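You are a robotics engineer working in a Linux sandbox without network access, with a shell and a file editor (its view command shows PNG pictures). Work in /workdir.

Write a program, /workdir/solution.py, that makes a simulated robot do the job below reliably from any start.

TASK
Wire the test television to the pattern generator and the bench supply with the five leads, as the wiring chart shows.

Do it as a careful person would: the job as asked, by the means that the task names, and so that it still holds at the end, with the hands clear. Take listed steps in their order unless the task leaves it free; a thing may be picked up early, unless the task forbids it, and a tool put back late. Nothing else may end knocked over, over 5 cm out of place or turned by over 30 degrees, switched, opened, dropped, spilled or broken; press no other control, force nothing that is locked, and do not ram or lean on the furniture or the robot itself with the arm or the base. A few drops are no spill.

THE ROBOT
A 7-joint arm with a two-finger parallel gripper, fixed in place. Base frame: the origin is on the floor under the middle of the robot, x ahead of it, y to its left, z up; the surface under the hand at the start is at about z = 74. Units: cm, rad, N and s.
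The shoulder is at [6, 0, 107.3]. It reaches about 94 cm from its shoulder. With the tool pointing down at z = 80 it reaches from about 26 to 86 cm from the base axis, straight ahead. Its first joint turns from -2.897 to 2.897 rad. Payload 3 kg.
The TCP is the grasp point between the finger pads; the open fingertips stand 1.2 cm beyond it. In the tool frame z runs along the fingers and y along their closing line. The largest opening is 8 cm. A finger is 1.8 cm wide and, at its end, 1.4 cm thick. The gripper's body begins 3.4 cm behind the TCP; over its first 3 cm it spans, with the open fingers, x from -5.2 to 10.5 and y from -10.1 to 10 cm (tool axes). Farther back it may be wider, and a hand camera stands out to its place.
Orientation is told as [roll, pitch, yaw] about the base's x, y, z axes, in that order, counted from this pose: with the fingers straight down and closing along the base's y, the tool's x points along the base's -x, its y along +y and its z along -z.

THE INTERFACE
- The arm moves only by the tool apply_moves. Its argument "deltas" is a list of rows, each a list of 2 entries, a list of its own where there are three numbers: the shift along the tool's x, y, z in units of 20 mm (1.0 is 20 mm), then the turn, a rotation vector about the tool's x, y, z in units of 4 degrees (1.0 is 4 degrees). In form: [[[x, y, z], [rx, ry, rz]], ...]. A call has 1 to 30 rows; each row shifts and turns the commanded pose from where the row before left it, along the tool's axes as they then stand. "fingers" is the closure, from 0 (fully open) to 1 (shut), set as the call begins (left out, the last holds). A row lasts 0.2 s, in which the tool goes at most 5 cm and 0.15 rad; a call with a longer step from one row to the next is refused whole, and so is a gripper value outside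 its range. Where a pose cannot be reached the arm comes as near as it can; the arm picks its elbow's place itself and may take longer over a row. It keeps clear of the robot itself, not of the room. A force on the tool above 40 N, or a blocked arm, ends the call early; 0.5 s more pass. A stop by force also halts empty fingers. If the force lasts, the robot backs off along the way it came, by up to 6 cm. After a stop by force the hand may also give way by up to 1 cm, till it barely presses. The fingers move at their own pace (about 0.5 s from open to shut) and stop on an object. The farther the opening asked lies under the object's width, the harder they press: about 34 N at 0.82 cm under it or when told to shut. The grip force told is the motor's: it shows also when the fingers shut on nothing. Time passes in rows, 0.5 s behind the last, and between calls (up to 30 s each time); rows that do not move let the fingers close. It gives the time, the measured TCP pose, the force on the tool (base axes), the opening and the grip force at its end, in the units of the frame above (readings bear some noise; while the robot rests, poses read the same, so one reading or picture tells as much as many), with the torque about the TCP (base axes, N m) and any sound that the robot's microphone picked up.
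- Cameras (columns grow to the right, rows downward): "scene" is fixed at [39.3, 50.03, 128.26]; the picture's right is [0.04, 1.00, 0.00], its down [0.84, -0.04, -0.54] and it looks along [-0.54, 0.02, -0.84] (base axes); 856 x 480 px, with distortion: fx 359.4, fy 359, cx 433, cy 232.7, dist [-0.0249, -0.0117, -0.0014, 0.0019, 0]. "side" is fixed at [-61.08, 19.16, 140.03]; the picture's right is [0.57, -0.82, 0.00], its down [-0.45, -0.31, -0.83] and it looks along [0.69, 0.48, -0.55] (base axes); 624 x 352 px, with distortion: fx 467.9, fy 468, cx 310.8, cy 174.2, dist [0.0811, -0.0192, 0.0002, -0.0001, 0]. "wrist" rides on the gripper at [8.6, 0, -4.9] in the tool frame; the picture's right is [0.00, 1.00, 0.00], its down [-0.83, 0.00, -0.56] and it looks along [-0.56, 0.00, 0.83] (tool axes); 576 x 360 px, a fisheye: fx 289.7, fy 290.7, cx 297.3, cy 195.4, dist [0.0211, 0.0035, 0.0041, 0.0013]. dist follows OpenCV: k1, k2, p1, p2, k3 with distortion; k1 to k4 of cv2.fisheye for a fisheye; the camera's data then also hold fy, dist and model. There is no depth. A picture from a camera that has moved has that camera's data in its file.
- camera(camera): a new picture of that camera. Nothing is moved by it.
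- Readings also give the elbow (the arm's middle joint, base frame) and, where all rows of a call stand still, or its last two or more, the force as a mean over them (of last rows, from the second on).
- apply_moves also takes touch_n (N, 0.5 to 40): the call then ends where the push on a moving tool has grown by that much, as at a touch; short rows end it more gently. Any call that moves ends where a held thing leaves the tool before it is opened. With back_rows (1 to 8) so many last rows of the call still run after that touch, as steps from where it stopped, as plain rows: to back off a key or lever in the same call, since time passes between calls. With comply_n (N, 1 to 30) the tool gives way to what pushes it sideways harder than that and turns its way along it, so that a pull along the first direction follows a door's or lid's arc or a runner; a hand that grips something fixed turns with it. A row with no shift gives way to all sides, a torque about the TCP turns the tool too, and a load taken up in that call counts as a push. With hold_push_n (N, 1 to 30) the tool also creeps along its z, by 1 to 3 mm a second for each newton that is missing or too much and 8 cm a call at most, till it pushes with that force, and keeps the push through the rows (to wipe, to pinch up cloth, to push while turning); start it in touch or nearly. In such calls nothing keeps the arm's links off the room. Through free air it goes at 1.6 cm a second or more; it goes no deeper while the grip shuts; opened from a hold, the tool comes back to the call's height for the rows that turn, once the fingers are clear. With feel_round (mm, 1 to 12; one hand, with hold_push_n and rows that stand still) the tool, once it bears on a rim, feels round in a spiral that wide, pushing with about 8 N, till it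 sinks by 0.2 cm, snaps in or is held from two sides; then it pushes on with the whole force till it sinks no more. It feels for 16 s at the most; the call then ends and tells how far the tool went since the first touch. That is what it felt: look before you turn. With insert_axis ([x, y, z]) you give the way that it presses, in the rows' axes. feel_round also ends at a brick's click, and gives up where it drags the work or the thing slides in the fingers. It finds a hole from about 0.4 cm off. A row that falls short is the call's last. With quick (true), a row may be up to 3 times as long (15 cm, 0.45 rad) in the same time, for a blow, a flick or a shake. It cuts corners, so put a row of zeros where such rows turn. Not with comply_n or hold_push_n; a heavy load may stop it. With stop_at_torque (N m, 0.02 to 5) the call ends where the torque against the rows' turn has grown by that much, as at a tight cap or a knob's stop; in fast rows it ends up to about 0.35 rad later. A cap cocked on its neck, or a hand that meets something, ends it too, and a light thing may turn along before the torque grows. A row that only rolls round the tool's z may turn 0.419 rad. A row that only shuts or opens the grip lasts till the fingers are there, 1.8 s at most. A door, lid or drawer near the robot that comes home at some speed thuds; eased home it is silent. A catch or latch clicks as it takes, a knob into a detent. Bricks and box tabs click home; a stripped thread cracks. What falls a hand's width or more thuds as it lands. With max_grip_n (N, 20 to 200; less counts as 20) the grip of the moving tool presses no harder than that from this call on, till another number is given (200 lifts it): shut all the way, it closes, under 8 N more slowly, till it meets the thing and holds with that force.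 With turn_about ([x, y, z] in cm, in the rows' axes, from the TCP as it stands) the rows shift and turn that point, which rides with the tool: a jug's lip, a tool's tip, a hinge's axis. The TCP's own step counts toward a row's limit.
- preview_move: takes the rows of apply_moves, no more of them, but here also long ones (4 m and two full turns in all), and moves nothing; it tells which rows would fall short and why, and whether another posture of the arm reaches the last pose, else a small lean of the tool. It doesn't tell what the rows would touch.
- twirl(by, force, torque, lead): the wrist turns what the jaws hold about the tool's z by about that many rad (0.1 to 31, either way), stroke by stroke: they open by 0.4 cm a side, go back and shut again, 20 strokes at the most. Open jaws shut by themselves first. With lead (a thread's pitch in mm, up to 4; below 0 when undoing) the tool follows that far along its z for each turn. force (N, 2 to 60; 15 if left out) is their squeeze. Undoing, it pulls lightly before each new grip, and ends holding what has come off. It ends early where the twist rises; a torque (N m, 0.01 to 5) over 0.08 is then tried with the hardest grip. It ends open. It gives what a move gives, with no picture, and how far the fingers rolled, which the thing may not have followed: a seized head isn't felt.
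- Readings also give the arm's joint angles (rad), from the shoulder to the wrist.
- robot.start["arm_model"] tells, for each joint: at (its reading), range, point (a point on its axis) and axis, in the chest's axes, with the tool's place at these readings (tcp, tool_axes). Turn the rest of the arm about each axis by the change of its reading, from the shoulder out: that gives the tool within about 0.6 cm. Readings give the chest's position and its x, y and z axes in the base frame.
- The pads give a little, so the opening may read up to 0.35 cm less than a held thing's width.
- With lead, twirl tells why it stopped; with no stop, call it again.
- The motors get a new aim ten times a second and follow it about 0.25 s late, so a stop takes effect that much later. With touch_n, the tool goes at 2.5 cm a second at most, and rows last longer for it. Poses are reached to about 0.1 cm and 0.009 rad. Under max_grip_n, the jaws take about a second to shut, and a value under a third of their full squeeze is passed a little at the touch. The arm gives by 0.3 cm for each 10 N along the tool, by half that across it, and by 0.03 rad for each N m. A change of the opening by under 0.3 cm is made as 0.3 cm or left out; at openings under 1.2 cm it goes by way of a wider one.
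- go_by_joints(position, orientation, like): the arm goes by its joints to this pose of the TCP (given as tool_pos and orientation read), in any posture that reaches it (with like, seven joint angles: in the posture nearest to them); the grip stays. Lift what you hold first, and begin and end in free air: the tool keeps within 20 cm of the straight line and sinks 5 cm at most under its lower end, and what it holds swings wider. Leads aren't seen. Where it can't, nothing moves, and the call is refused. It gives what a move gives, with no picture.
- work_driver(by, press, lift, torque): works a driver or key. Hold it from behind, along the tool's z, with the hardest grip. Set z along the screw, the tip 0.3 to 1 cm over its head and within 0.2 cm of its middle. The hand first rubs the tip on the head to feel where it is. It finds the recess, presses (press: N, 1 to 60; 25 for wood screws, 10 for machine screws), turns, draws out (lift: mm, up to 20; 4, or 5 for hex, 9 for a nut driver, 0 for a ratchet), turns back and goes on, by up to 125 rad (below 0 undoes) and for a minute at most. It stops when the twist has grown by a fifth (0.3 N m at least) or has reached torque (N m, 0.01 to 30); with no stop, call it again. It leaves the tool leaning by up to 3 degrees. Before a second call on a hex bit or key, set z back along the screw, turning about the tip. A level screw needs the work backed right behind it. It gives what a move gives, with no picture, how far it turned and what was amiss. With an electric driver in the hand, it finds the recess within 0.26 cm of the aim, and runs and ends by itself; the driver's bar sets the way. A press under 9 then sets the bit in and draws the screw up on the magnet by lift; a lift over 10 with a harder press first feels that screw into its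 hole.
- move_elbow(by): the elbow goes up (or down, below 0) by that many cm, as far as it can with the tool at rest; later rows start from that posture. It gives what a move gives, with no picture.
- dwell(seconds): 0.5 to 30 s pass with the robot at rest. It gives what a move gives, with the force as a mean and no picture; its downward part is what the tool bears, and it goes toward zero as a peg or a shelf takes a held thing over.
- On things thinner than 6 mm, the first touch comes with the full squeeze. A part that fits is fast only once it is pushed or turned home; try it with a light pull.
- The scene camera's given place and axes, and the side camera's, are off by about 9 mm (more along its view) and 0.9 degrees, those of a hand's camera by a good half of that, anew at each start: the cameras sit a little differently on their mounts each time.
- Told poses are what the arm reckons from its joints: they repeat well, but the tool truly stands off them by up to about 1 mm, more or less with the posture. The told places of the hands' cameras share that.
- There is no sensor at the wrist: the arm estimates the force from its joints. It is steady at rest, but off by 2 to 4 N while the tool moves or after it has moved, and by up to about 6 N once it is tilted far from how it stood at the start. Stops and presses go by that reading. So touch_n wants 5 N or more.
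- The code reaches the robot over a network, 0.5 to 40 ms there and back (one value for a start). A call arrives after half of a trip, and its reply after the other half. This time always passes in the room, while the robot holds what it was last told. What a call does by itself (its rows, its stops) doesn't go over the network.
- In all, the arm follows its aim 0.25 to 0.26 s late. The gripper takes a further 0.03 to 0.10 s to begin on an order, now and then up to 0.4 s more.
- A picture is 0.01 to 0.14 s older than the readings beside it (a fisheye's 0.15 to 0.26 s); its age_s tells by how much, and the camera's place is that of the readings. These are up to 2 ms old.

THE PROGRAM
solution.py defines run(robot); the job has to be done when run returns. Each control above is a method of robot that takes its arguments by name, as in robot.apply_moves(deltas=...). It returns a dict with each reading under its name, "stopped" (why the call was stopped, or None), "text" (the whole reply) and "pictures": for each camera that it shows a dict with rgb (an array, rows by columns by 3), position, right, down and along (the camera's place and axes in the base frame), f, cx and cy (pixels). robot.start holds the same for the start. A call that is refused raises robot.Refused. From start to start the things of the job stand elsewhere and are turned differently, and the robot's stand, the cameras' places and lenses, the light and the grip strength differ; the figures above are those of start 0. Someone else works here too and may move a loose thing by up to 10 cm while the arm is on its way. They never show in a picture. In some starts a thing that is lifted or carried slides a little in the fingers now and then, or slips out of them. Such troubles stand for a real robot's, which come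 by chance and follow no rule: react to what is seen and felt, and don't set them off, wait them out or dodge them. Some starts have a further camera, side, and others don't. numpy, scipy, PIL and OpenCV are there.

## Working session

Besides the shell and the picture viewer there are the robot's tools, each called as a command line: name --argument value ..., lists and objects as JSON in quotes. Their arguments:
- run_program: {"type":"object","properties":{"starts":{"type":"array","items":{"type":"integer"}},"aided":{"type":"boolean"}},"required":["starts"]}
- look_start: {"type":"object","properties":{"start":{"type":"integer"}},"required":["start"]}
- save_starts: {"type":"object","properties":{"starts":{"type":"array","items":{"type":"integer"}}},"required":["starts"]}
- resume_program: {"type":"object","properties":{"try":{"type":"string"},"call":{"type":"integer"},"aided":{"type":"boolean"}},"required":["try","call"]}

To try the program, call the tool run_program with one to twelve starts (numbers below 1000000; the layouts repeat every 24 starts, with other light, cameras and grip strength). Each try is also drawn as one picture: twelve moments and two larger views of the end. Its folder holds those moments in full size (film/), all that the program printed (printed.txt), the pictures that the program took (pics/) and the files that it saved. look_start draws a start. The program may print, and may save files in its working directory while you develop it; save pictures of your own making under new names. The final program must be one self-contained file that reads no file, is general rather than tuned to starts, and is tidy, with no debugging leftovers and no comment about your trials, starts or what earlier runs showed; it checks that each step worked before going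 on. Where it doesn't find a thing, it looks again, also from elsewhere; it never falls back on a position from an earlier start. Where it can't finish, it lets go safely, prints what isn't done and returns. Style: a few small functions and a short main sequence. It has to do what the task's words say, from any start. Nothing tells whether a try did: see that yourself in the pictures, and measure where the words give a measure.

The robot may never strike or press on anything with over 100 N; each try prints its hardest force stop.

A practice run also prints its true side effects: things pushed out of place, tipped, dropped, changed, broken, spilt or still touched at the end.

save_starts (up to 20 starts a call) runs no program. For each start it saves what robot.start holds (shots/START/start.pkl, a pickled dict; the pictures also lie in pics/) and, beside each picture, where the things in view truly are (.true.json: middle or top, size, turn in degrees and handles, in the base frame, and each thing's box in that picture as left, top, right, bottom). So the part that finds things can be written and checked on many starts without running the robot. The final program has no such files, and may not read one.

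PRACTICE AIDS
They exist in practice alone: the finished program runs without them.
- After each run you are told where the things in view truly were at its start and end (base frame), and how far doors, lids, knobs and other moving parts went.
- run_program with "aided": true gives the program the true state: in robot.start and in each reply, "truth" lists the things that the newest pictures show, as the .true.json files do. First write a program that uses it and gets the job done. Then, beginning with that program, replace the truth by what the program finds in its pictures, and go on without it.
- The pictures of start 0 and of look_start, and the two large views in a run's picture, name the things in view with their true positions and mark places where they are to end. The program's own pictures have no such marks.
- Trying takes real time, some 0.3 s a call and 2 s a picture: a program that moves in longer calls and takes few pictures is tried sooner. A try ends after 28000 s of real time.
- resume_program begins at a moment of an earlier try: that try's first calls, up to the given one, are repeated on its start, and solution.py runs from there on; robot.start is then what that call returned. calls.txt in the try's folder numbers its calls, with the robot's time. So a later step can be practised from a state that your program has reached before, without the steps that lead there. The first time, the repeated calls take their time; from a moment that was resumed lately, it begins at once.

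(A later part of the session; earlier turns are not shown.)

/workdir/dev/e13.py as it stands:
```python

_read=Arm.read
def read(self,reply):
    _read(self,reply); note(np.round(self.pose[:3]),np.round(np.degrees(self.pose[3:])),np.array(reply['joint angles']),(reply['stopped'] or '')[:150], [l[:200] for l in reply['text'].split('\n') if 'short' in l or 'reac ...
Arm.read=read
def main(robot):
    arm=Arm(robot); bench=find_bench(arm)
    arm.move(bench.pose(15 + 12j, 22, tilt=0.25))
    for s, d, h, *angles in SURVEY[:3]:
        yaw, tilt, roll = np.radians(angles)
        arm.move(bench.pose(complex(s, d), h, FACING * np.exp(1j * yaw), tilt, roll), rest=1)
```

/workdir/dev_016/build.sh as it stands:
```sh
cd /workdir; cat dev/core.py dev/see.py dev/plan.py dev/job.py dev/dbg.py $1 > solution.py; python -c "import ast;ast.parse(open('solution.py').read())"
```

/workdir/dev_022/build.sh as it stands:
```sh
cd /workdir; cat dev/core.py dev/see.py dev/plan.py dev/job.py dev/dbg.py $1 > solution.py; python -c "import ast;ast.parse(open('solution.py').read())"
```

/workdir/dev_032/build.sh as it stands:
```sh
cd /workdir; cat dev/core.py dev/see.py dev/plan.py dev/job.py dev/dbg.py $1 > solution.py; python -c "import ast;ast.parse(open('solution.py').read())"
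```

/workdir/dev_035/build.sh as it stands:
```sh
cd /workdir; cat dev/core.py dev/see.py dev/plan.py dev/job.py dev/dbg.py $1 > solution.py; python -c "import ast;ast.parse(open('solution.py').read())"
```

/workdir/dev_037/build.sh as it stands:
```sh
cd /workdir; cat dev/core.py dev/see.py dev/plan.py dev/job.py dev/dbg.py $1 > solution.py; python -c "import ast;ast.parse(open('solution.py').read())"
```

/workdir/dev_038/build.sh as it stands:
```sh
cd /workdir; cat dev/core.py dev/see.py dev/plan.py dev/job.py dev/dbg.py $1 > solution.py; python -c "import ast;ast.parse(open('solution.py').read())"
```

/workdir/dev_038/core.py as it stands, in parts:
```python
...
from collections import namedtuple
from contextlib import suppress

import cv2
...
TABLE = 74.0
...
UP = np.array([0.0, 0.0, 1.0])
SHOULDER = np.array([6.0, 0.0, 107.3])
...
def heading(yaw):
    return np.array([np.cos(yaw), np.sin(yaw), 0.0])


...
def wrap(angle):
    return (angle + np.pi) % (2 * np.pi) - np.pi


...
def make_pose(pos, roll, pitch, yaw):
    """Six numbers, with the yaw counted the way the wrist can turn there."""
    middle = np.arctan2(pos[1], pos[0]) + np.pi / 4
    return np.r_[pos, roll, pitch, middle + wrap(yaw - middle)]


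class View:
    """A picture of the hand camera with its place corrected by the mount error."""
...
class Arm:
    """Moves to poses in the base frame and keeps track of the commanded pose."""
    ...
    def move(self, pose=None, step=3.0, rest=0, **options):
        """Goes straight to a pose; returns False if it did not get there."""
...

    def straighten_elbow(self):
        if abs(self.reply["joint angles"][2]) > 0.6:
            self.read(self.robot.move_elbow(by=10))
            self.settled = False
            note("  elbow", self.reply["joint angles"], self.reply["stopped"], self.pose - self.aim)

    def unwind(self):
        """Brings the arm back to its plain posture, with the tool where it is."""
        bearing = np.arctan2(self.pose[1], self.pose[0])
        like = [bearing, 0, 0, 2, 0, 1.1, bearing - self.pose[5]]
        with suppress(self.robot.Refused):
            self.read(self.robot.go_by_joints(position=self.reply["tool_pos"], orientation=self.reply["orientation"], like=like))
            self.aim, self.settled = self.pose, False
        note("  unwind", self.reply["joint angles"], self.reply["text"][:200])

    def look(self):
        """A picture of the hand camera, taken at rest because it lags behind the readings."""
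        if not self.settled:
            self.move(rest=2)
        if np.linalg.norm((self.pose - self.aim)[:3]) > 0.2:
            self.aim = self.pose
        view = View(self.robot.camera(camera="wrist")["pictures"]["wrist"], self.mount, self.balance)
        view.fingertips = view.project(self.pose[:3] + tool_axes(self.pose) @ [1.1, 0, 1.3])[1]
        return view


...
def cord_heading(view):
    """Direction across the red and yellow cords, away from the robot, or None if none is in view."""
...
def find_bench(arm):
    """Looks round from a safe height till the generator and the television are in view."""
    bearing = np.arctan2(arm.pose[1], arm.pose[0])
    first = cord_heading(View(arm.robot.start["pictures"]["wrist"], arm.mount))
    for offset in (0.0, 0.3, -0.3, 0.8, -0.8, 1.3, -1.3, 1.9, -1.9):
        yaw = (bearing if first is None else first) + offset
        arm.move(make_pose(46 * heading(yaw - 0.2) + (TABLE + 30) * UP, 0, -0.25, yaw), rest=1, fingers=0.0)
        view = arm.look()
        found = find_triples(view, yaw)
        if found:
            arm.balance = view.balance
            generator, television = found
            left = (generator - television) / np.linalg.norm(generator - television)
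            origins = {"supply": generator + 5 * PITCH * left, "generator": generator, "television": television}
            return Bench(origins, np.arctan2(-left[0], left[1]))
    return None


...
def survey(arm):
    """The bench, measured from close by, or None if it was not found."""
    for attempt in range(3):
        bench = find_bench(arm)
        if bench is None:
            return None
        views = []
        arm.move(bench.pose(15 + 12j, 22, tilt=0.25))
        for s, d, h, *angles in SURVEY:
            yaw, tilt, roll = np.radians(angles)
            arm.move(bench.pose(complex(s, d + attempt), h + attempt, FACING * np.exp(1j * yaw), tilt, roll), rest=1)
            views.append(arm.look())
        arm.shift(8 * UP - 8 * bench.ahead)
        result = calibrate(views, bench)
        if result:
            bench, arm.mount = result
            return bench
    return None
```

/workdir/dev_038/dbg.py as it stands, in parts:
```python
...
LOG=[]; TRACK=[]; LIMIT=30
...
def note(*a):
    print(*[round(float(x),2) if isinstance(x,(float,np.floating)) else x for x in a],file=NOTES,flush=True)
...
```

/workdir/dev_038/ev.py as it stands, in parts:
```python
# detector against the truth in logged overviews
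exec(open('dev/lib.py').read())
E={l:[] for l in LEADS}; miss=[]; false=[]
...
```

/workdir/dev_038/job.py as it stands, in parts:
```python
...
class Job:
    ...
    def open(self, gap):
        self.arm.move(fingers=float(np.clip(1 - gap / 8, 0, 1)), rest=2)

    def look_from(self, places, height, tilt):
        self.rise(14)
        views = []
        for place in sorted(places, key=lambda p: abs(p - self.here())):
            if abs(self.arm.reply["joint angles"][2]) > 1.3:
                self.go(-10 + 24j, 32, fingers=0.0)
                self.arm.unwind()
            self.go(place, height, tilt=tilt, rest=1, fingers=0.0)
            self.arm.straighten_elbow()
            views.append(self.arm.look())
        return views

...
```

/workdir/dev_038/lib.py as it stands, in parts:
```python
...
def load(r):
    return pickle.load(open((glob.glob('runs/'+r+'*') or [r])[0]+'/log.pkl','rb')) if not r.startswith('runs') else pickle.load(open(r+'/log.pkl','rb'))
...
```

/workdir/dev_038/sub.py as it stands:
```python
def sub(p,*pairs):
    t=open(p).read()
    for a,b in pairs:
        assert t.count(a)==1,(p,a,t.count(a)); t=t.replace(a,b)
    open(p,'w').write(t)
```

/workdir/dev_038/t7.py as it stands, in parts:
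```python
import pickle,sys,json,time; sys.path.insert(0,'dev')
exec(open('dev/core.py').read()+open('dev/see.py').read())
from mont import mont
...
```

```bash
cd /workdir && cat > /tmp/ed.py <<'EOF'
exec(open('dev/sub.py').read())
sub('dev/core.py',
('''    def unwind(self):
        """Brings the arm back to its plain posture, with the tool where it is."""
        bearing = np.arctan2(self.pose[1], self.pose[0])
        like = [bearing, 0, 0, 2, 0, 1.1, bearing - self.pose[5]]
        with suppress(self.robot.Refused):
            self.read(self.robot.go_by_joints(position=self.reply["tool_pos"], orientation=self.reply["orientation"], like=like))
''','''    def unwind(self, pose):
        """Goes by the joints to a pose in free air, so that the arm comes to its plain posture with the elbow up."""
        bearing = np.arctan2(pose[1], pose[0])
        like = [bearing, 0, 0, 2, 0, 1.1, bearing - pose[5]]
        with suppress(self.robot.Refused):
            self.read(self.robot.go_by_joints(position=pose[:3].tolist(), orientation=wrap(pose[3:]).tolist(), like=like))
'''),
('''    bearing = np.arctan2(arm.pose[1], arm.pose[0])
    first = cord_heading(View(arm.robot.start["pictures"]["wrist"], arm.mount))
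    for offset in (0.0, 0.3, -0.3, 0.8, -0.8, 1.3, -1.3, 1.9, -1.9):
        yaw = (bearing if first is None else first) + offset
        arm.move(make_pose(46 * heading(yaw - 0.2) + (TABLE + 30) * UP, 0, -0.25, yaw), rest=1, fingers=0.0)
        view = arm.look()
''','''    first = cord_heading(View(arm.robot.start["pictures"]["wrist"], arm.mount))
    first = np.arctan2(arm.pose[1], arm.pose[0]) if first is None else first
    yaws = first - np.copysign(1, first) * np.array([0.0, 0.3, -0.3, 0.7, -0.7, 1.1, -1.1, 1.5, -1.5, 1.9, 2.3])
    for yaw in yaws[abs(yaws) < 2.0]:
        pose = make_pose(46 * heading(yaw - 0.2) + (TABLE + 30) * UP, 0, -0.25, yaw)
        arm.unwind(pose)
        arm.move(pose, rest=1, fingers=0.0)
        view = arm.look()
'''))
sub('dev/job.py',("self.arm.unwind()","self.arm.unwind(self.arm.pose)"))
EOF
python /tmp/ed.py
python -c "print([k for k in range(168,408) if k%24 in (0,4)])"
```

```text
[168, 172, 192, 196, 216, 220, 240, 244, 264, 268, 288, 292, 312, 316, 336, 340, 360, 364, 384, 388]
```

save_starts --starts '[1008,1012,1032,1036,1056,1060,1080,1084,1104,1108,1128,1132,1152,1156,1176,1180,1200,1204,1224,1228]'

```text
shots/1008: start.pkl, pics/000_scene.true.json, pics/000_wrist.true.json, pics/000_side.true.json
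shots/1012: start.pkl, pics/000_scene.true.json, pics/000_wrist.true.json, pics/000_side.true.json
shots/1032: start.pkl, pics/000_scene.true.json, pics/000_wrist.true.json, pics/000_side.true.json
shots/1036: start.pkl, pics/000_scene.true.json, pics/000_wrist.true.json, pics/000_side.true.json
shots/1056: start.pkl, pics/000_scene.true.json, pics/000_wrist.true.json, pics/000_side.true.json
shots/1060: start.pkl, pics/000_scene.true.json, pics/000_wrist.true.json, pics/000_side.true.json
shots/1080: start.pkl, pics/000_scene.true.json, pics/000_wrist.true.json, pics/000_side.true.json
shots/1084: start.pkl, pics/000_scene.true.json, pics/000_wrist.true.json, pics/000_side.true.json
shots/1104: start.pkl, pics/000_scene.true.json, pics/000_wrist.true.json, pics/000_side.true.json
shots/1108: start.pkl, pics/000_scene.true.json, pics/000_wrist.true.json, pics/000_side.true.json
shots/1128: start.pkl, pics/000_scene.true.json, pics/000_wrist.true.json, pics/000_side.true.json
shots/1132: start.pkl, pics/000_scene.true.json, pics/000_wrist.true.json, pics/000_side.true.json
shots/1152: start.pkl, pics/000_scene.true.json, pics/000_wrist.true.json, pics/000_side.true.json
shots/1156: start.pkl, pics/000_scene.true.json, pics/000_wrist.true.json, pics/000_side.true.json
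shots/1176: start.pkl, pics/000_scene.true.json, pics/000_wrist.true.json, pics/000_side.true.json
shots/1180: start.pkl, pics/000_scene.true.json, pics/000_wrist.true.json, pics/000_side.true.json
shots/1200: start.pkl, pics/000_scene.true.json, pics/000_wrist.true.json, pics/000_side.true.json
shots/1204: start.pkl, pics/000_scene.true.json, pics/000_wrist.true.json, pics/000_side.true.json
shots/1224: start.pkl, pics/000_scene.true.json, pics/000_wrist.true.json, pics/000_side.true.json
shots/1228: start.pkl, pics/000_scene.true.json, pics/000_wrist.true.json, pics/000_side.true.json
```

save_starts --starts '[1025,1026,1030,1020,1049,1050,1054,1044,1073,1074,1078,1068,1097,1098,1102,1092,1015,1039,1017,1041]'

```text
shots/1025: start.pkl, pics/000_scene.true.json, pics/000_wrist.true.json, pics/000_side.true.json
shots/1026: start.pkl, pics/000_scene.true.json, pics/000_wrist.true.json, pics/000_side.true.json
shots/1030: start.pkl, pics/000_scene.true.json, pics/000_wrist.true.json, pics/000_side.true.json
shots/1020: start.pkl, pics/000_scene.true.json, pics/000_wrist.true.json, pics/000_side.true.json
shots/1049: start.pkl, pics/000_scene.true.json, pics/000_wrist.true.json, pics/000_side.true.json
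shots/1050: start.pkl, pics/000_scene.true.json, pics/000_wrist.true.json, pics/000_side.true.json
shots/1054: start.pkl, pics/000_scene.true.json, pics/000_wrist.true.json, pics/000_side.true.json
shots/1044: start.pkl, pics/000_scene.true.json, pics/000_wrist.true.json, pics/000_side.true.json
shots/1073: start.pkl, pics/000_scene.true.json, pics/000_wrist.true.json, pics/000_side.true.json
shots/1074: start.pkl, pics/000_scene.true.json, pics/000_wrist.true.json, pics/000_side.true.json
shots/1078: start.pkl, pics/000_scene.true.json, pics/000_wrist.true.json, pics/000_side.true.json
shots/1068: start.pkl, pics/000_scene.true.json, pics/000_wrist.true.json, pics/000_side.true.json
shots/1097: start.pkl, pics/000_scene.true.json, pics/000_wrist.true.json, pics/000_side.true.json
shots/1098: start.pkl, pics/000_scene.true.json, pics/000_wrist.true.json, pics/000_side.true.json
shots/1102: start.pkl, pics/000_scene.true.json, pics/000_wrist.true.json, pics/000_side.true.json
shots/1092: start.pkl, pics/000_scene.true.json, pics/000_wrist.true.json, pics/000_side.true.json
shots/1015: start.pkl, pics/000_scene.true.json, pics/000_wrist.true.json, pics/000_side.true.json
shots/1039: start.pkl, pics/000_scene.true.json, pics/000_wrist.true.json, pics/000_side.true.json
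shots/1017: start.pkl, pics/000_scene.true.json, pics/000_wrist.true.json, pics/000_side.true.json
shots/1041: start.pkl, pics/000_scene.true.json, pics/000_wrist.true.json, pics/000_side.true.json
```

save_starts --starts '[1009,1010,1011,1014,1018,1019,1021,1029,1031,1033,1034,1035,1038,1042,1043,1045,1053,1055,1067,1079]'

```text
shots/1009: start.pkl, pics/000_scene.true.json, pics/000_wrist.true.json, pics/000_side.true.json
shots/1010: start.pkl, pics/000_scene.true.json, pics/000_wrist.true.json, pics/000_side.true.json
shots/1011: start.pkl, pics/000_scene.true.json, pics/000_wrist.true.json, pics/000_side.true.json
shots/1014: start.pkl, pics/000_scene.true.json, pics/000_wrist.true.json, pics/000_side.true.json
shots/1018: start.pkl, pics/000_scene.true.json, pics/000_wrist.true.json, pics/000_side.true.json
shots/1019: start.pkl, pics/000_scene.true.json, pics/000_wrist.true.json, pics/000_side.true.json
shots/1021: start.pkl, pics/000_scene.true.json, pics/000_wrist.true.json, pics/000_side.true.json
shots/1029: start.pkl, pics/000_scene.true.json, pics/000_wrist.true.json, pics/000_side.true.json
shots/1031: start.pkl, pics/000_scene.true.json, pics/000_wrist.true.json, pics/000_side.true.json
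shots/1033: start.pkl, pics/000_scene.true.json, pics/000_wrist.true.json, pics/000_side.true.json
shots/1034: start.pkl, pics/000_scene.true.json, pics/000_wrist.true.json, pics/000_side.true.json
shots/1035: start.pkl, pics/000_scene.true.json, pics/000_wrist.true.json, pics/000_side.true.json
shots/1038: start.pkl, pics/000_scene.true.json, pics/000_wrist.true.json, pics/000_side.true.json
shots/1042: start.pkl, pics/000_scene.true.json, pics/000_wrist.true.json, pics/000_side.true.json
shots/1043: start.pkl, pics/000_scene.true.json, pics/000_wrist.true.json, pics/000_side.true.json
shots/1045: start.pkl, pics/000_scene.true.json, pics/000_wrist.true.json, pics/000_side.true.json
shots/1053: start.pkl, pics/000_scene.true.json, pics/000_wrist.true.json, pics/000_side.true.json
shots/1055: start.pkl, pics/000_scene.true.json, pics/000_wrist.true.json, pics/000_side.true.json
shots/1067: start.pkl, pics/000_scene.true.json, pics/000_wrist.true.json, pics/000_side.true.json
shots/1079: start.pkl, pics/000_scene.true.json, pics/000_wrist.true.json, pics/000_side.true.json
```

```bash
cd /workdir && cat > dev/t22.py <<'EOF'
exec(open('dev/lib.py').read())
rows=[]
for f in glob.glob('shots/*/start.pkl'):
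    k=int(f.split('/')[1]); s=pickle.load(open(f,'rb')); p=np.array(s['tool_pos'])
    h=cord_heading(View(s['pictures']['wrist'],np.zeros(6)))
    rows.append((round(np.degrees(np.arctan2(p[1],p[0]))),k,k%24,None if h is None else round(np.degrees(h)),round(s['joint angles'][2],1)))
rows.sort(); print('bearing,start,layout,cordheading,j3')
print(' '.join(str(r).replace(' ','') for r in rows))
EOF
python dev/t22.py
```

```text
bearing,start,layout,cordheading,j3
(-60,1026,18,8,-0.1) (-58,1025,17,-3,-0.0) (-56,17,17,-3,-0.0) (-50,1054,22,5,-0.8) (-48,22,22,5,-0.9) (-45,14,14,9,-0.8) (-41,1020,12,4,-0.8) (-41,1073,17,-3,-0.8) (-33,1039,7,4,-0.3) (-32,7,7,4,-0.4) (-26,12,12,3,-0.8) (-21,1098,18,8,-0.1) (-20,18,18,8,-0.0) (-15,1092,12,4,-0.5) (-8,6,6,52,-0.0) (-8,19,19,52,-0.0) (-7,15,15,2,-0.0) (-7,1038,6,52,-0.0) (-4,5,5,0,-0.0) (-3,1044,12,5,-0.0) (-2,16,16,3,-0.0) (-1,1019,11,44,-0.1) (0,1050,18,8,0.0) (3,1009,1,52,0.0) (3,1041,9,-3,0.0) (4,1030,22,5,0.0) (5,1033,1,52,0.0) (6,1017,9,-2,0.0) (9,10,10,41,0.0) (13,1067,11,42,-0.1) (13,1102,22,6,0.0) (15,1049,17,-2,-0.0) (16,1078,22,6,0.0) (17,1074,18,7,0.0) (18,1097,17,-3,-0.1) (21,1053,21,45,0.0) (22,20,20,7,0.0) (22,1021,13,49,0.0) (22,1042,10,41,0.0) (25,1035,3,38,0.0) (26,9,9,-3,0.0) (26,21,21,46,0.0) (28,1068,12,4,0.0) (30,13,13,47,0.0) (32,8,8,-4,0.0) (32,1015,7,6,0.0) (32,1031,23,37,0.0) (33,1014,6,51,0.0) (35,1,1,51,0.0) (41,1011,3,39,0.0) (43,1029,21,44,-0.1) (43,1152,0,83,0.0) (45,2,2,40,0.0) (45,1156,4,102,0.0) (46,1176,0,83,-0.0) (48,1128,0,84,0.0) (49,1010,2,40,0.0) (49,1018,10,44,-0.1) (51,1043,11,43,0.0) (51,1228,4,None,0.0) (54,1132,4,102,0.0) (56,1034,2,40,0.0) (59,3,3,40,0.0) (60,1036,4,82,0.0) (61,1079,23,36,0.0) (61,1204,4,84,0.0) (63,1104,0,81,0.0) (65,0,0,80,0.0) (66,23,23,36,0.0) (71,1008,0,80,0.0) (71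,1084,4,83,0.0) (72,1055,23,37,0.0) (75,11,11,36,0.0) (75,1045,13,50,0.1) (77,1012,4,85,0.2) (83,4,4,87,0.4) (88,1224,0,80,0.4) (92,1108,4,85,0.8) (94,1080,0,81,0.8) (96,1032,0,81,1.0) (98,1056,0,81,1.0) (102,1200,0,80,0.2) (116,1060,4,84,0.9) (119,144,0,81,1.0) (120,1180,4,84,1.1) (125,148,4,85,1.1)
```

```bash
cd /workdir && cat > dev/e13.py <<'EOF'

_read=Arm.read; SHORT=[]
def read(self,reply):
    _read(self,reply); note(np.round(self.pose[:3]),np.round(np.degrees(self.pose[3:])),np.array(reply['joint angles']),(reply['stopped'] or '')[:150], [l[:200] for l in reply['text'].split('\n') if 'short' in l or 'reach' in l])
    SHORT.append('short by' in reply['text'])
Arm.read=read
def main(robot):
    arm=Arm(robot); bench=survey(arm)
    print('yaw',bench and round(np.degrees(bench.yaw),1),'short moves',sum(SHORT),'pictures',len(LOG),'j3',arm.reply['joint angles'][2])
EOF
sh dev/build.sh dev/e13.py
```

```text
(no output)
```

run_program --starts '[1180,1060,1056,1228,1026,1054]'

```text
start 1180: the program ran to its end; ended at 69 s after 92 calls; force stops 0; side effects: none; picture: runs/045_start1180/film.png
truly, at the start (base frame, cm): blue power lead middle [11.2, 60.4, 74.3]; blue power plug middle [-14.3, 60.4, 74.7], turned 90.0 degrees; blue power plug middle [36.7, 60.8, 74.7], turned -90.0 degrees; black digital lead middle [6.7, 65.5, 74.3]; black digital plug middle [-18.1, 66.6, 74.6], turned 98.0 degrees; black digital plug middle [30.3, 69.2, 74.6], turned -61.0 degrees; yellow video lead middle [4.0, 51.0, 74.3]; yellow video plug middle [-20.9, 55.7, 74.6], turned 88.0 degrees; yellow video plug middle [29.3, 46.6, 74.6], turned -101.0 degrees; white audio lead middle [18.7, 60.2, 74.6]; white audio plug middle [-5.0, 63.9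, 74.7], turned -126.0 degrees; white audio plug middle [43.3, 64.8, 74.6], turned 97.0 degrees; red audio lead middle [5.9, 54.4, 74.4]; red audio plug middle [-19.4, 51.1, 74.6], turned 94.0 degrees; red audio plug middle [31.2, 56.7, 74.6], turned -84.0 degrees; white spacer middle [-28.1, 54.7, 74.6], turned 180.0 degrees
truly, at the end (base frame, cm): blue power lead middle [11.2, 60.4, 74.3]; blue power plug middle [-14.3, 60.4, 74.7], turned 90.0 degrees; blue power plug middle [36.7, 60.8, 74.7], turned -90.0 degrees; black digital lead middle [6.7, 65.5, 74.3]; black digital plug middle [-18.1, 66.6, 74.6], turned 98.0 degrees; black digital plug middle [30.3, 69.2, 74.6], turned -61.0 degrees; yellow video lead middle [4.0, 51.0, 74.3]; yellow video plug middle [-20.9, 55.7, 74.6], turned 88.0 degrees; yellow video plug middle [29.3, 46.6, 74.6], turned -101.0 degrees; white audio lead middle [18.7, 60.2, 74.6]; white audio plug middle [-5.0, 63.9, 74.7], turned -126.0 degrees; white audio plug middle [43.3, 64.8, 74.6], turned 97.0 degrees; red audio lead middle [5.9, 54.4, 74.4]; red audio plug middle [-19.4, 51.1, 74.6], turned 94.0 degrees; red audio plug middle [31.2, 56.7, 74.6], turned -84.0 degrees; white spacer middle [-28.1, 54.7, 74.6], turned 180.0 degrees
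yaw None short moves 26 pictures 28 j3 1.452

start 1060: the program ran to its end; ended at 64 s after 93 calls; force stops 0; side effects: none; picture: runs/045_start1060/film.png
truly, at the start (base frame, cm): blue power lead middle [11.2, 60.4, 74.3]; blue power plug middle [-14.3, 60.5, 74.7], turned 90.0 degrees; blue power plug middle [36.7, 60.8, 74.7], turned -90.0 degrees; black digital lead middle [6.7, 65.5, 74.3]; black digital plug middle [-18.1, 66.6, 74.6], turned 98.0 degrees; black digital plug middle [30.3, 69.2, 74.6], turned -61.0 degrees; yellow video lead middle [4.1, 51.0, 74.3]; yellow video plug middle [-20.9, 55.7, 74.6], turned 88.0 degrees; yellow video plug middle [29.3, 46.6, 74.6], turned -101.0 degrees; white audio lead middle [18.7, 60.2, 74.6]; white audio plug middle [-4.9, 63.9, 74.7], turned -126.0 degrees; white audio plug middle [43.3, 64.8, 74.6], turned 97.0 degrees; red audio lead middle [5.9, 54.4, 74.4]; red audio plug middle [-19.4, 51.1, 74.6], turned 94.0 degrees; red audio plug middle [31.2, 56.6, 74.6], turned -84.0 degrees; white spacer middle [-28.1, 54.7, 74.6], turned 180.0 degrees
truly, at the end (base frame, cm): blue power lead middle [11.2, 60.4, 74.3]; blue power plug middle [-14.3, 60.5, 74.7], turned 90.0 degrees; blue power plug middle [36.7, 60.8, 74.7], turned -90.0 degrees; black digital lead middle [6.7, 65.5, 74.3]; black digital plug middle [-18.1, 66.6, 74.6], turned 98.0 degrees; black digital plug middle [30.3, 69.2, 74.6], turned -61.0 degrees; yellow video lead middle [4.1, 51.0, 74.3]; yellow video plug middle [-20.9, 55.7, 74.6], turned 88.0 degrees; yellow video plug middle [29.3, 46.6, 74.6], turned -101.0 degrees; white audio lead middle [18.7, 60.2, 74.6]; white audio plug middle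 [-4.9, 63.9, 74.7], turned -126.0 degrees; white audio plug middle [43.3, 64.8, 74.6], turned 97.0 degrees; red audio lead middle [5.9, 54.4, 74.4]; red audio plug middle [-19.4, 51.1, 74.6], turned 94.0 degrees; red audio plug middle [31.2, 56.6, 74.6], turned -84.0 degrees; wiring chart middle [-8.3, 93.5, 90.4], turned -1.0 degrees
yaw None short moves 26 pictures 26 j3 1.401

start 1056: the program ran to its end; ended at 26 s after 21 calls; force stops 0; side effects: none; picture: runs/045_start1056/film.png
truly, at the start (base frame, cm): blue power lead middle [5.8, 61.7, 74.3]; blue power plug middle [-19.6, 63.2, 74.6], turned 87.0 degrees; blue power plug middle [31.3, 60.5, 74.6], turned -93.0 degrees; black digital lead middle [6.8, 68.3, 74.3]; black digital plug middle [-18.6, 67.3, 74.6], turned 92.0 degrees; black digital plug middle [32.3, 69.3, 74.6], turned -88.0 degrees; yellow video lead middle [12.4, 51.9, 74.3]; yellow video plug middle [-13.3, 51.8, 74.6], turned 89.0 degrees; yellow video plug middle [38.0, 51.9, 74.6], turned -90.0 degrees; white audio lead middle [17.4, 65.4, 74.3]; white audio plug middle [-8.3, 66.0, 74.6], turned 89.0 degrees; white audio plug middle [43.1, 65.0, 74.6], turned -91.0 degrees; red audio lead middle [12.8, 51.4, 74.4]; red audio plug middle [-12.4, 56.8, 74.6], turned 83.0 degrees; red audio plug middle [37.8, 45.4, 74.6], turned -103.0 degrees; white spacer middle [-28.1, 54.7, 74.6], turned 180.0 degrees
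truly, at the end (base frame, cm): blue power lead middle [5.8, 61.7, 74.3]; blue power plug middle [-19.6, 63.2, 74.6], turned 87.0 degrees; blue power plug middle [31.3, 60.5, 74.6], turned -93.0 degrees; black digital lead middle [6.8, 68.3, 74.3]; black digital plug middle [-18.6, 67.3, 74.6], turned 92.0 degrees; black digital plug middle [32.3, 69.3, 74.6], turned -88.0 degrees; yellow video lead middle [12.4, 51.9, 74.3]; yellow video plug middle [-13.3, 51.8, 74.6], turned 89.0 degrees; yellow video plug middle [38.0, 51.9, 74.6], turned -90.0 degrees; white audio lead middle [17.4, 65.4, 74.3]; white audio plug middle [-8.3, 66.0, 74.6], turned 89.0 degrees; white audio plug middle [43.1, 65.0, 74.6], turned -91.0 degrees; red audio lead middle [12.8, 51.4, 74.4]; red audio plug middle [-12.4, 56.8, 74.6], turned 83.0 degrees; red audio plug middle [37.8, 45.4, 74.6], turned -103.0 degrees
yaw 89.9 short moves 0 pictures 9 j3 0.436

start 1228: the program ran to its end; ended at 31 s after 27 calls; force stops 0; side effects: none; picture: runs/045_start1228/film.png
truly, at the start (base frame, cm): blue power lead middle [11.2, 60.4, 74.3]; blue power plug middle [-14.3, 60.4, 74.7], turned 90.0 degrees; blue power plug middle [36.7, 60.8, 74.7], turned -90.0 degrees; black digital lead middle [6.7, 65.5, 74.3]; black digital plug middle [-18.1, 66.6, 74.6], turned 98.0 degrees; black digital plug middle [30.3, 69.2, 74.6], turned -61.0 degrees; yellow video lead middle [4.0, 51.0, 74.3]; yellow video plug middle [-20.9, 55.7, 74.6], turned 88.0 degrees; yellow video plug middle [29.3, 46.6, 74.6], turned -101.0 degrees; white audio lead middle [18.7, 60.2, 74.6]; white audio plug middle [-5.0, 63.9, 74.7], turned -126.0 degrees; white audio plug middle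 [43.3, 64.8, 74.6], turned 97.0 degrees; red audio lead middle [5.9, 54.4, 74.4]; red audio plug middle [-19.4, 51.1, 74.6], turned 94.0 degrees; red audio plug middle [31.2, 56.7, 74.6], turned -84.0 degrees
truly, at the end (base frame, cm): blue power lead middle [11.2, 60.4, 74.3]; blue power plug middle [-14.3, 60.4, 74.7], turned 90.0 degrees; blue power plug middle [36.7, 60.8, 74.7], turned -90.0 degrees; black digital lead middle [6.7, 65.5, 74.3]; black digital plug middle [-18.1, 66.6, 74.6], turned 98.0 degrees; black digital plug middle [30.3, 69.2, 74.6], turned -61.0 degrees; yellow video lead middle [4.0, 51.0, 74.3]; yellow video plug middle [-20.9, 55.7, 74.6], turned 88.0 degrees; yellow video plug middle [29.3, 46.6, 74.6], turned -101.0 degrees; white audio lead middle [18.7, 60.2, 74.6]; white audio plug middle [-5.0, 63.9, 74.7], turned -126.0 degrees; white audio plug middle [43.3, 64.8, 74.6], turned 97.0 degrees; red audio lead middle [5.9, 54.4, 74.4]; red audio plug middle [-19.4, 51.1, 74.6], turned 94.0 degrees; red audio plug middle [31.2, 56.7, 74.6], turned -84.0 degrees
yaw 90.0 short moves 0 pictures 11 j3 1.944

start 1026: the program ran to its end; ended at 23 s after 21 calls; force stops 0; side effects: none; picture: runs/045_start1026/film.png
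truly, at the start (base frame, cm): blue power lead middle [61.1, -16.0, 74.3]; blue power plug middle [61.8, 9.4, 74.6], turned -1.0 degrees; blue power plug middle [60.6, -41.5, 74.6], turned 179.0 degrees; black digital lead middle [67.0, -12.9, 74.3]; black digital plug middle [66.8, 12.6, 74.6], turned 1.0 degrees; black digital plug middle [67.3, -38.3, 74.6], turned -179.0 degrees; yellow video lead middle [51.1, -15.6, 74.3]; yellow video plug middle [50.9, 9.9, 74.7], turned 0.0 degrees; yellow video plug middle [48.8, -40.6, 74.7], turned -173.0 degrees; white audio lead middle [64.2, -23.2, 74.3]; white audio plug middle [64.3, 2.5, 74.6], turned 0.0 degrees; white audio plug middle [64.3, -48.9, 74.6], turned -180.0 degrees; red audio lead middle [50.2, -20.1, 74.4]; red audio plug middle [42.4, 4.2, 74.6], turned 15.0 degrees; red audio plug middle [56.2, -44.9, 74.6], turned -171.0 degrees
truly, at the end (base frame, cm): blue power lead middle [61.1, -16.0, 74.3]; blue power plug middle [61.8, 9.4, 74.6], turned -1.0 degrees; blue power plug middle [60.6, -41.5, 74.6], turned 179.0 degrees; black digital lead middle [67.0, -12.9, 74.3]; black digital plug middle [66.8, 12.6, 74.6], turned 1.0 degrees; black digital plug middle [67.3, -38.3, 74.6], turned -179.0 degrees; yellow video lead middle [51.1, -15.6, 74.3]; yellow video plug middle [50.9, 9.9, 74.7], turned 0.0 degrees; yellow video plug middle [48.8, -40.6, 74.7], turned -173.0 degrees; white audio lead middle [64.2, -23.2, 74.3]; white audio plug middle [64.3, 2.5, 74.6], turned 0.0 degrees; white audio plug middle [64.3, -48.9, 74.6], turned -180.0 degrees; red audio lead middle [50.2, -20.1, 74.4]; red audio plug middle [42.4, 4.2, 74.6], turned 15.0 degrees; red audio plug middle [56.2, -44.9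, 74.6], turned -171.0 degrees
yaw -0.2 short moves 0 pictures 9 j3 0.117

start 1054: the program ran to its end; ended at 24 s after 21 calls; force stops 0; side effects: none; picture: runs/045_start1054/film.png
truly, at the start (base frame, cm): blue power lead middle [59.6, -5.6, 74.4]; blue power plug middle [57.8, 19.6, 74.6], turned 1.0 degrees; blue power plug middle [68.5, -27.6, 75.3], turned -132.0 degrees; black digital lead middle [67.0, -6.5, 74.3]; black digital plug middle [65.0, 18.8, 74.6], turned 5.0 degrees; black digital plug middle [69.1, -31.9, 74.7], turned -176.0 degrees; yellow video lead middle [48.0, -8.0, 74.3]; yellow video plug middle [46.1, 17.6, 74.6], turned 4.0 degrees; yellow video plug middle [49.9, -33.6, 74.6], turned -176.0 degrees; white audio lead middle [65.7, -18.9, 74.3]; white audio plug middle [63.4, 6.7, 74.6], turned 5.0 degrees; white audio plug middle [68.3, -44.5, 74.6], turned -175.0 degrees; red audio lead middle [58.1, -15.4, 74.4]; red audio plug middle [56.2, 9.9, 74.6], turned -2.0 degrees; red audio plug middle [59.5, -40.7, 74.6], turned -177.0 degrees
truly, at the end (base frame, cm): blue power lead middle [59.6, -5.6, 74.4]; blue power plug middle [57.8, 19.6, 74.6], turned 1.0 degrees; blue power plug middle [68.5, -27.6, 75.3], turned -132.0 degrees; black digital lead middle [67.0, -6.5, 74.3]; black digital plug middle [65.0, 18.8, 74.6], turned 5.0 degrees; black digital plug middle [69.1, -31.9, 74.7], turned -176.0 degrees; yellow video lead middle [48.0, -8.0, 74.3]; yellow video plug middle [46.1, 17.6, 74.6], turned 4.0 degrees; yellow video plug middle [49.9, -33.6, 74.6], turned -176.0 degrees; white audio lead middle [65.7, -18.9, 74.3]; white audio plug middle [63.4, 6.7, 74.6], turned 5.0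 degrees; white audio plug middle [68.3, -44.5, 74.6], turned -175.0 degrees; red audio lead middle [58.1, -15.4, 74.4]; red audio plug middle [56.2, 9.9, 74.6], turned -2.0 degrees; red audio plug middle [59.5, -40.7, 74.6], turned -177.0 degrees
yaw -0.1 short moves 0 pictures 9 j3 0.164
```

```bash
cd /workdir && for k in 1180 1060 1228; do echo == $k; head -12 runs/045_start$k/notes.txt | cut -c1-330; done; echo; sed -n 13,40p runs/045_start1228/notes.txt | cut -c1-120
```

```text
== 1180
[-20.  36. 108.] [0. 0. 0.] [ 0.96 -0.74  1.06  2.35  0.66  1.29  1.67]  []
  unwind [0.965, -0.742, 1.063, 2.346, 0.661, 1.286, 1.672] clock: 0.0
tool_pos: [-20.26, 35.71, 108.06]
orientation: [0.0, 0.0, 0.0]
force: [0.0, 0.0, 0.0]
wrist_torque: [0.0, 0.0, 0.0]
finger_gap: 8.01
finger_force: 0.0
joint angles: [0.965, -0.742, 1.063, 2
[ -5.  39. 106.] [-0. -7. 39.] [ 0.45 -1.3   1.11  2.46  1.    1.52  0.36]  ["out of reach, approached as far as the arm can: row 7 (row 7: the arm would meet the robot's body; short by 1.3 cm and 0.052 rad)"]
[ -5.  39. 106.] [-0. -7. 39.] [ 0.45 -1.3   1.11  2.46  1.    1.52  0.37]  []
[-11.  62.  96.] [ -0. -14.  89.] [-0.08 -1.41  1.51  1.93  1.5   1.34 -0.43]  []
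== 1060
[-18.  35. 110.] [0. 0. 0.] [ 1.09 -0.68  0.91  2.38  0.55  1.27  1.7 ]  []
  unwind [1.094, -0.682, 0.911, 2.382, 0.548, 1.269, 1.702] clock: 0.0
tool_pos: [-17.51, 35.38, 109.61]
orientation: [0.0, 0.0, 0.0]
force: [0.0, 0.0, 0.0]
wrist_torque: [0.0, 0.0, 0.0]
finger_gap: 8.01
finger_force: 0.1
joint angles: [1.094, -0.682, 0.911, 2
[ -4.  39. 107.] [ 0. -6. 36.] [ 0.4  -1.38  1.08  2.45  1.03  1.62  0.37]  ["out of reach, approached as far as the arm can: row 7 (row 7: the arm would meet the robot's body; short by 2.3 cm and 0.105 rad)"]
[ -4.  39. 107.] [ 0. -6. 36.] [ 0.4  -1.38  1.08  2.45  1.03  1.62  0.37]  []
[-11.  61.  96.] [ -0. -14.  89.] [-0.07 -1.39  1.52  1.95  1.48  1.33 -0.45]  []
== 1228
[ 35.  44. 106.] [0. 0. 0.] [ 0.98 -0.06  0.01  2.16  0.    1.04  0.99]  []
[ 35.  30. 104.] [  0. -14.  51.] [ 0.13 -0.6   0.67  2.69  0.58  0.77 -0.54]  []
  unwind [0.127, -0.597, 0.67, 2.688, 0.585, 0.766, -0.536] clock: 3.2
tool_pos: [35.23, 29.6, 104.0]
orientation: [0.0, -0.251, 0.897]
force: [0.2, -0.4, 0.1]
wrist_torque: [0.0, 0.14, 0.08]
finger_gap: 7.99
finger_force: 0.2
joint angles: [0.127, -0.597, 0.6
[ 35.  30. 104.] [  0. -14.  51.] [ 0.13 -0.6   0.67  2.69  0.58  0.76 -0.53]  []
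[ 42.  18. 104.] [  0. -14.  34.] [-0.22 -0.64  0.68  2.71  0.63  0.8  -0.61]  []

  unwind [-0.223, -0.644, 0.679, 2.709, 0.632, 0.801, -0.613] clock: 5.5
tool_pos: [42.45, 17.84, 104.01]
orientation: [0.002, -0.25, 0.6]
force: [0.8, 0.2, -0.4]
wrist_torque: [-0.1, 0.22, 0.07]
finger_gap: 7.99
finger_force: 0.1
joint angles: [-0.223, -0.644, 
[ 42.  18. 104.] [  0. -14.  34.] [-0.22 -0.65  0.68  2.71  0.63  0.8  -0.61]  []
[ 25.  39. 104.] [  0. -14.  69.] [ 0.5  -0.52  0.63  2.66  0.5   0.72 -0.45]  []
  unwind [0.496, -0.522, 0.63, 2.658, 0.503, 0.719, -0.449] clock: 8.4
tool_pos: [24.86, 38.7, 103.98]
orientation: [0.0, -0.253, 1.197]
force: [0.7, -0.4, -0.7]
wrist_torque: [0.09, 0.18, -0.03]
finger_gap: 7.99
finger_force: 0.0
joint angles: [0.496, -0.522,
[ 25.  39. 104.] [  0. -14.  68.] [ 0.49 -0.52  0.63  2.65  0.5   0.73 -0.45]  []
[-10.  60.  96.] [ -0. -14.  89.] [-0.51 -0.39  2.34  2.08  0.36  0.57  0.06]  []
[-12.  67.  88.] [ -0. -25.  89.] [-0.7  -0.67  2.56  1.93  0.6   0.27 -0.07]  []
[-7. 64. 89.] [  0.  -5. 125.] [-0.77 -0.64  2.47  1.82  0.59  0.8  -0.78]  []
[ 1. 66. 88.] [ 20. -25.  90.] [-0.89 -0.63  2.48  1.94  1.4   0.64 -1.04]  []
[ 5. 66. 87.] [  0. -20.  55.] [-0.65 -0.82  2.24  1.93  0.76  0.5   0.24]  []
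[15. 64. 90.] [-20. -10.  90.] [-0.73 -0.76  2.16  1.96  0.46  0.58 -0.27]  []
[25. 66. 87.] [ -0. -25. 120.] [-1.41 -0.67  2.61  1.81  1.1   0.69 -1.6 ]  []
[29. 67. 86.] [  0. -25.  89.] [-1.24 -0.82  2.41  1.77  1.26  0.58 -1.15]  []
[34. 65. 88.] [-0. -5. 54.] [-1.21 -0.99  2.15  1.56  0.92  1.02 -0.25]  []
```

```bash
cd /workdir && cat > dev/e14.py <<'EOF'

def main(robot):
    arm=Arm(robot)
    def show(tag): print(tag,np.round(arm.pose[:3]),np.round(np.degrees(arm.pose[3:])),np.array(arm.reply['joint angles']),np.round(arm.reply['elbow']),arm.reply['stopped'],'short by' in arm.reply['text'])
    def home(b):
        try:
            arm.read(robot.go_by_joints(position=(SHOULDER+46*heading(b)+4.8*UP).tolist(),orientation=[0,0,b],like=[b,-0.29,0,2.26,0,1.18,0])); arm.aim=arm.pose; show('home %.1f'%b); return True
        except robot.Refused as e: print('refused',b,str(e)[:300])
    show('start')
    b=float(np.arctan2(arm.pose[1],arm.pose[0]-6))
    if not home(1.3) and not home(b):
        arm.move(make_pose(arm.pose[:3],0,0,b-0.5)); show('turned')
        for k in range(2):
            arm.read(robot.move_elbow(by=15)); show('elbow')
        home(1.3)
EOF
sh dev/build.sh dev/e14.py
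```

```text
(no output)
```

run_program --starts '[1180,148]'

```text
start 1180: the program ran to its end; ended at 5 s after 6 calls; force stops 0; side effects: none; picture: runs/046_start1180/film.png
truly, at the start (base frame, cm): blue power lead middle [11.2, 60.4, 74.3]; blue power plug middle [-14.3, 60.4, 74.7], turned 90.0 degrees; blue power plug middle [36.7, 60.8, 74.7], turned -90.0 degrees; black digital lead middle [6.7, 65.5, 74.3]; black digital plug middle [-18.1, 66.6, 74.6], turned 98.0 degrees; black digital plug middle [30.3, 69.2, 74.6], turned -61.0 degrees; yellow video lead middle [4.0, 51.0, 74.3]; yellow video plug middle [-20.9, 55.7, 74.6], turned 88.0 degrees; yellow video plug middle [29.3, 46.6, 74.6], turned -101.0 degrees; white audio lead middle [18.7, 60.2, 74.6]; white audio plug middle [-5.0, 63.9, 74.7], turned -126.0 degrees; white audio plug middle [43.3, 64.8, 74.6], turned 97.0 degrees; red audio lead middle [5.9, 54.4, 74.4]; red audio plug middle [-19.4, 51.1, 74.6], turned 94.0 degrees; red audio plug middle [31.2, 56.7, 74.6], turned -84.0 degrees; white spacer middle [-28.1, 54.7, 74.6], turned 180.0 degrees
truly, at the end (base frame, cm): blue power lead middle [11.2, 60.4, 74.3]; blue power plug middle [-14.3, 60.4, 74.7], turned 90.0 degrees; blue power plug middle [36.7, 60.8, 74.7], turned -90.0 degrees; black digital lead middle [6.7, 65.5, 74.3]; black digital plug middle [-18.1, 66.6, 74.6], turned 98.0 degrees; black digital plug middle [30.3, 69.2, 74.6], turned -61.0 degrees; yellow video lead middle [4.0, 51.0, 74.3]; yellow video plug middle [-20.9, 55.7, 74.6], turned 88.0 degrees; yellow video plug middle [29.3, 46.6, 74.6], turned -101.0 degrees; white audio lead middle [18.7, 60.2, 74.6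]; white audio plug middle [-5.0, 63.9, 74.7], turned -126.0 degrees; white audio plug middle [43.3, 64.8, 74.6], turned 97.0 degrees; red audio lead middle [5.9, 54.4, 74.4]; red audio plug middle [-19.4, 51.1, 74.6], turned 94.0 degrees; red audio plug middle [31.2, 56.7, 74.6], turned -84.0 degrees; white spacer middle [-28.1, 54.7, 74.6], turned 180.0 degrees
start [-20.  36. 108.] [0. 0. 0.] [ 0.96 -0.74  1.06  2.35  0.66  1.29  1.67] [-10. -11. 133.] None False
refused 1.3 it found no way there; nothing moved
refused 2.204867158334431 it found no way there; nothing moved
turned [-20.  36. 108.] [-0.  0. 98.] [ 1.29 -0.48  0.83  2.37  0.39  1.15  0.18] [ -3.  -8. 138.] None False
elbow [-20.  36. 108.] [-0.  0. 98.] [ 1.29 -0.48  0.83  2.37  0.39  1.15  0.19] [ -3.  -8. 138.] None False
elbow [-20.  36. 108.] [-0.  0. 98.] [ 1.29 -0.48  0.83  2.37  0.39  1.15  0.19] [ -3.  -8. 138.] None False
refused 1.3 it found no way there; nothing moved

start 148: the program ran to its end; ended at 6 s after 6 calls; force stops 0; side effects: none; picture: runs/046_start148/film.png
truly, at the start (base frame, cm): blue power lead middle [11.2, 60.4, 74.3]; blue power plug middle [-14.3, 60.5, 74.7], turned 90.0 degrees; blue power plug middle [36.7, 60.8, 74.7], turned -90.0 degrees; black digital lead middle [6.7, 65.5, 74.3]; black digital plug middle [-18.1, 66.6, 74.6], turned 98.0 degrees; black digital plug middle [30.3, 69.2, 74.6], turned -61.0 degrees; yellow video lead middle [4.1, 51.0, 74.3]; yellow video plug middle [-20.9, 55.7, 74.6], turned 88.0 degrees; yellow video plug middle [29.3, 46.6, 74.6], turned -101.0 degrees; white audio lead middle [18.7, 60.2, 74.6]; white audio plug middle [-4.9, 63.9, 74.7], turned -126.0 degrees; white audio plug middle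 [43.3, 64.8, 74.6], turned 97.0 degrees; red audio lead middle [5.9, 54.4, 74.4]; red audio plug middle [-19.4, 51.1, 74.6], turned 94.0 degrees; red audio plug middle [31.2, 56.6, 74.6], turned -84.0 degrees; white spacer middle [-28.1, 54.7, 74.6], turned 180.0 degrees
truly, at the end (base frame, cm): blue power lead middle [11.2, 60.4, 74.3]; blue power plug middle [-14.3, 60.5, 74.7], turned 90.0 degrees; blue power plug middle [36.7, 60.8, 74.7], turned -90.0 degrees; black digital lead middle [6.7, 65.5, 74.3]; black digital plug middle [-18.1, 66.6, 74.6], turned 98.0 degrees; black digital plug middle [30.3, 69.2, 74.6], turned -61.0 degrees; yellow video lead middle [4.1, 51.0, 74.3]; yellow video plug middle [-20.9, 55.7, 74.6], turned 88.0 degrees; yellow video plug middle [29.3, 46.6, 74.6], turned -101.0 degrees; white audio lead middle [18.7, 60.2, 74.6]; white audio plug middle [-4.9, 63.9, 74.7], turned -126.0 degrees; white audio plug middle [43.3, 64.8, 74.6], turned 97.0 degrees; red audio lead middle [5.9, 54.4, 74.4]; red audio plug middle [-19.4, 51.1, 74.6], turned 94.0 degrees; red audio plug middle [31.2, 56.6, 74.6], turned -84.0 degrees; white spacer middle [-28.1, 54.7, 74.6], turned 180.0 degrees
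start [-24.  34. 105.] [0. 0. 0.] [ 1.06 -0.67  1.11  2.39  0.65  1.18  1.79] [ -9. -11. 134.] None False
refused 1.3 it found no way there; nothing moved
refused 2.2908228747465413 it found no way there; nothing moved
turned [-24.  34. 105.] [  0.   0. 103.] [ 1.39 -0.42  0.85  2.41  0.36  1.05  0.21] [ -2.  -7. 138.] None False
elbow [-24.  34. 105.] [  0.   0. 103.] [ 1.49 -0.38  0.76  2.41  0.3   1.03  0.26] [ -0.  -6. 139.] None False
elbow [-24.  34. 105.] [  0.   0. 103.] [ 1.49 -0.38  0.76  2.41  0.3   1.03  0.26] [ -0.  -6. 139.] None False
refused 1.3 it found no way there; nothing moved
```

```bash
cd /workdir && cat > /tmp/ed.py <<'EOF'
exec(open('dev/sub.py').read())
s=open('dev/core.py').read()
old=s[s.index("    def straighten_elbow(self):"):s.index("    def look(self):")]
sub('dev/core.py',
(old,'''    def twist(self):
        """How far the elbow has swung out of the arm's upright plane."""
        return abs(self.reply["joint angles"][2])

    def straighten_elbow(self):
        if self.twist() > 0.6:
            self.read(self.robot.move_elbow(by=10))
            self.settled = False
            note("  elbow", self.reply["joint angles"], self.reply["stopped"], self.pose - self.aim)

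    def unwind(self, bearing):
        """Goes by the joints to the plain posture at a bearing; edges round towards it while there is no such way."""
        def high_at(angle):
            return make_pose(SHOULDER + 46 * heading(angle) + 4.8 * UP, 0, 0, angle)

        pose, like = high_at(bearing).tolist(), [bearing, -0.29, 0, 2.26, 0, 1.18, 0]
        for _ in range(6):
            try:
                self.read(self.robot.go_by_joints(position=pose[:3], orientation=pose[3:], like=like))
                self.aim, self.settled = self.pose, False
                note("  unwind", self.reply["joint angles"])
                return
            except self.robot.Refused:
                now = np.arctan2(self.pose[1], self.pose[0] - SHOULDER[0])
                self.move(make_pose(self.pose[:3], 0, 0, now))
                self.move(high_at(now + np.clip(bearing - now, -0.2, 0.2)))
                self.straighten_elbow()

'''),
('''from contextlib import suppress
''',''),
('''        pose = make_pose(46 * heading(yaw - 0.2) + (TABLE + 30) * UP, 0, -0.25, yaw)
        arm.unwind(pose)
        arm.move(pose, rest=1, fingers=0.0)
''','''        if arm.twist() > 0.3:
            arm.unwind(yaw - 0.2)
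        arm.move(make_pose(46 * heading(yaw - 0.2) + (TABLE + 30) * UP, 0, -0.25, yaw), rest=1, fingers=0.0)
'''),
('''tilt, roll), rest=1)
            views.append(arm.look())
''','''tilt, roll), rest=1)
            arm.straighten_elbow()
            views.append(arm.look())
'''))
sub('dev/job.py',("self.arm.unwind(self.arm.pose)","self.arm.unwind(self.bench.yaw - 0.2)"),('abs(self.arm.reply["joint angles"][2]) > 1.3','self.arm.twist() > 1.3'))
EOF
python /tmp/ed.py; sh dev/build.sh dev/e13.py
```

```text
(no output)
```

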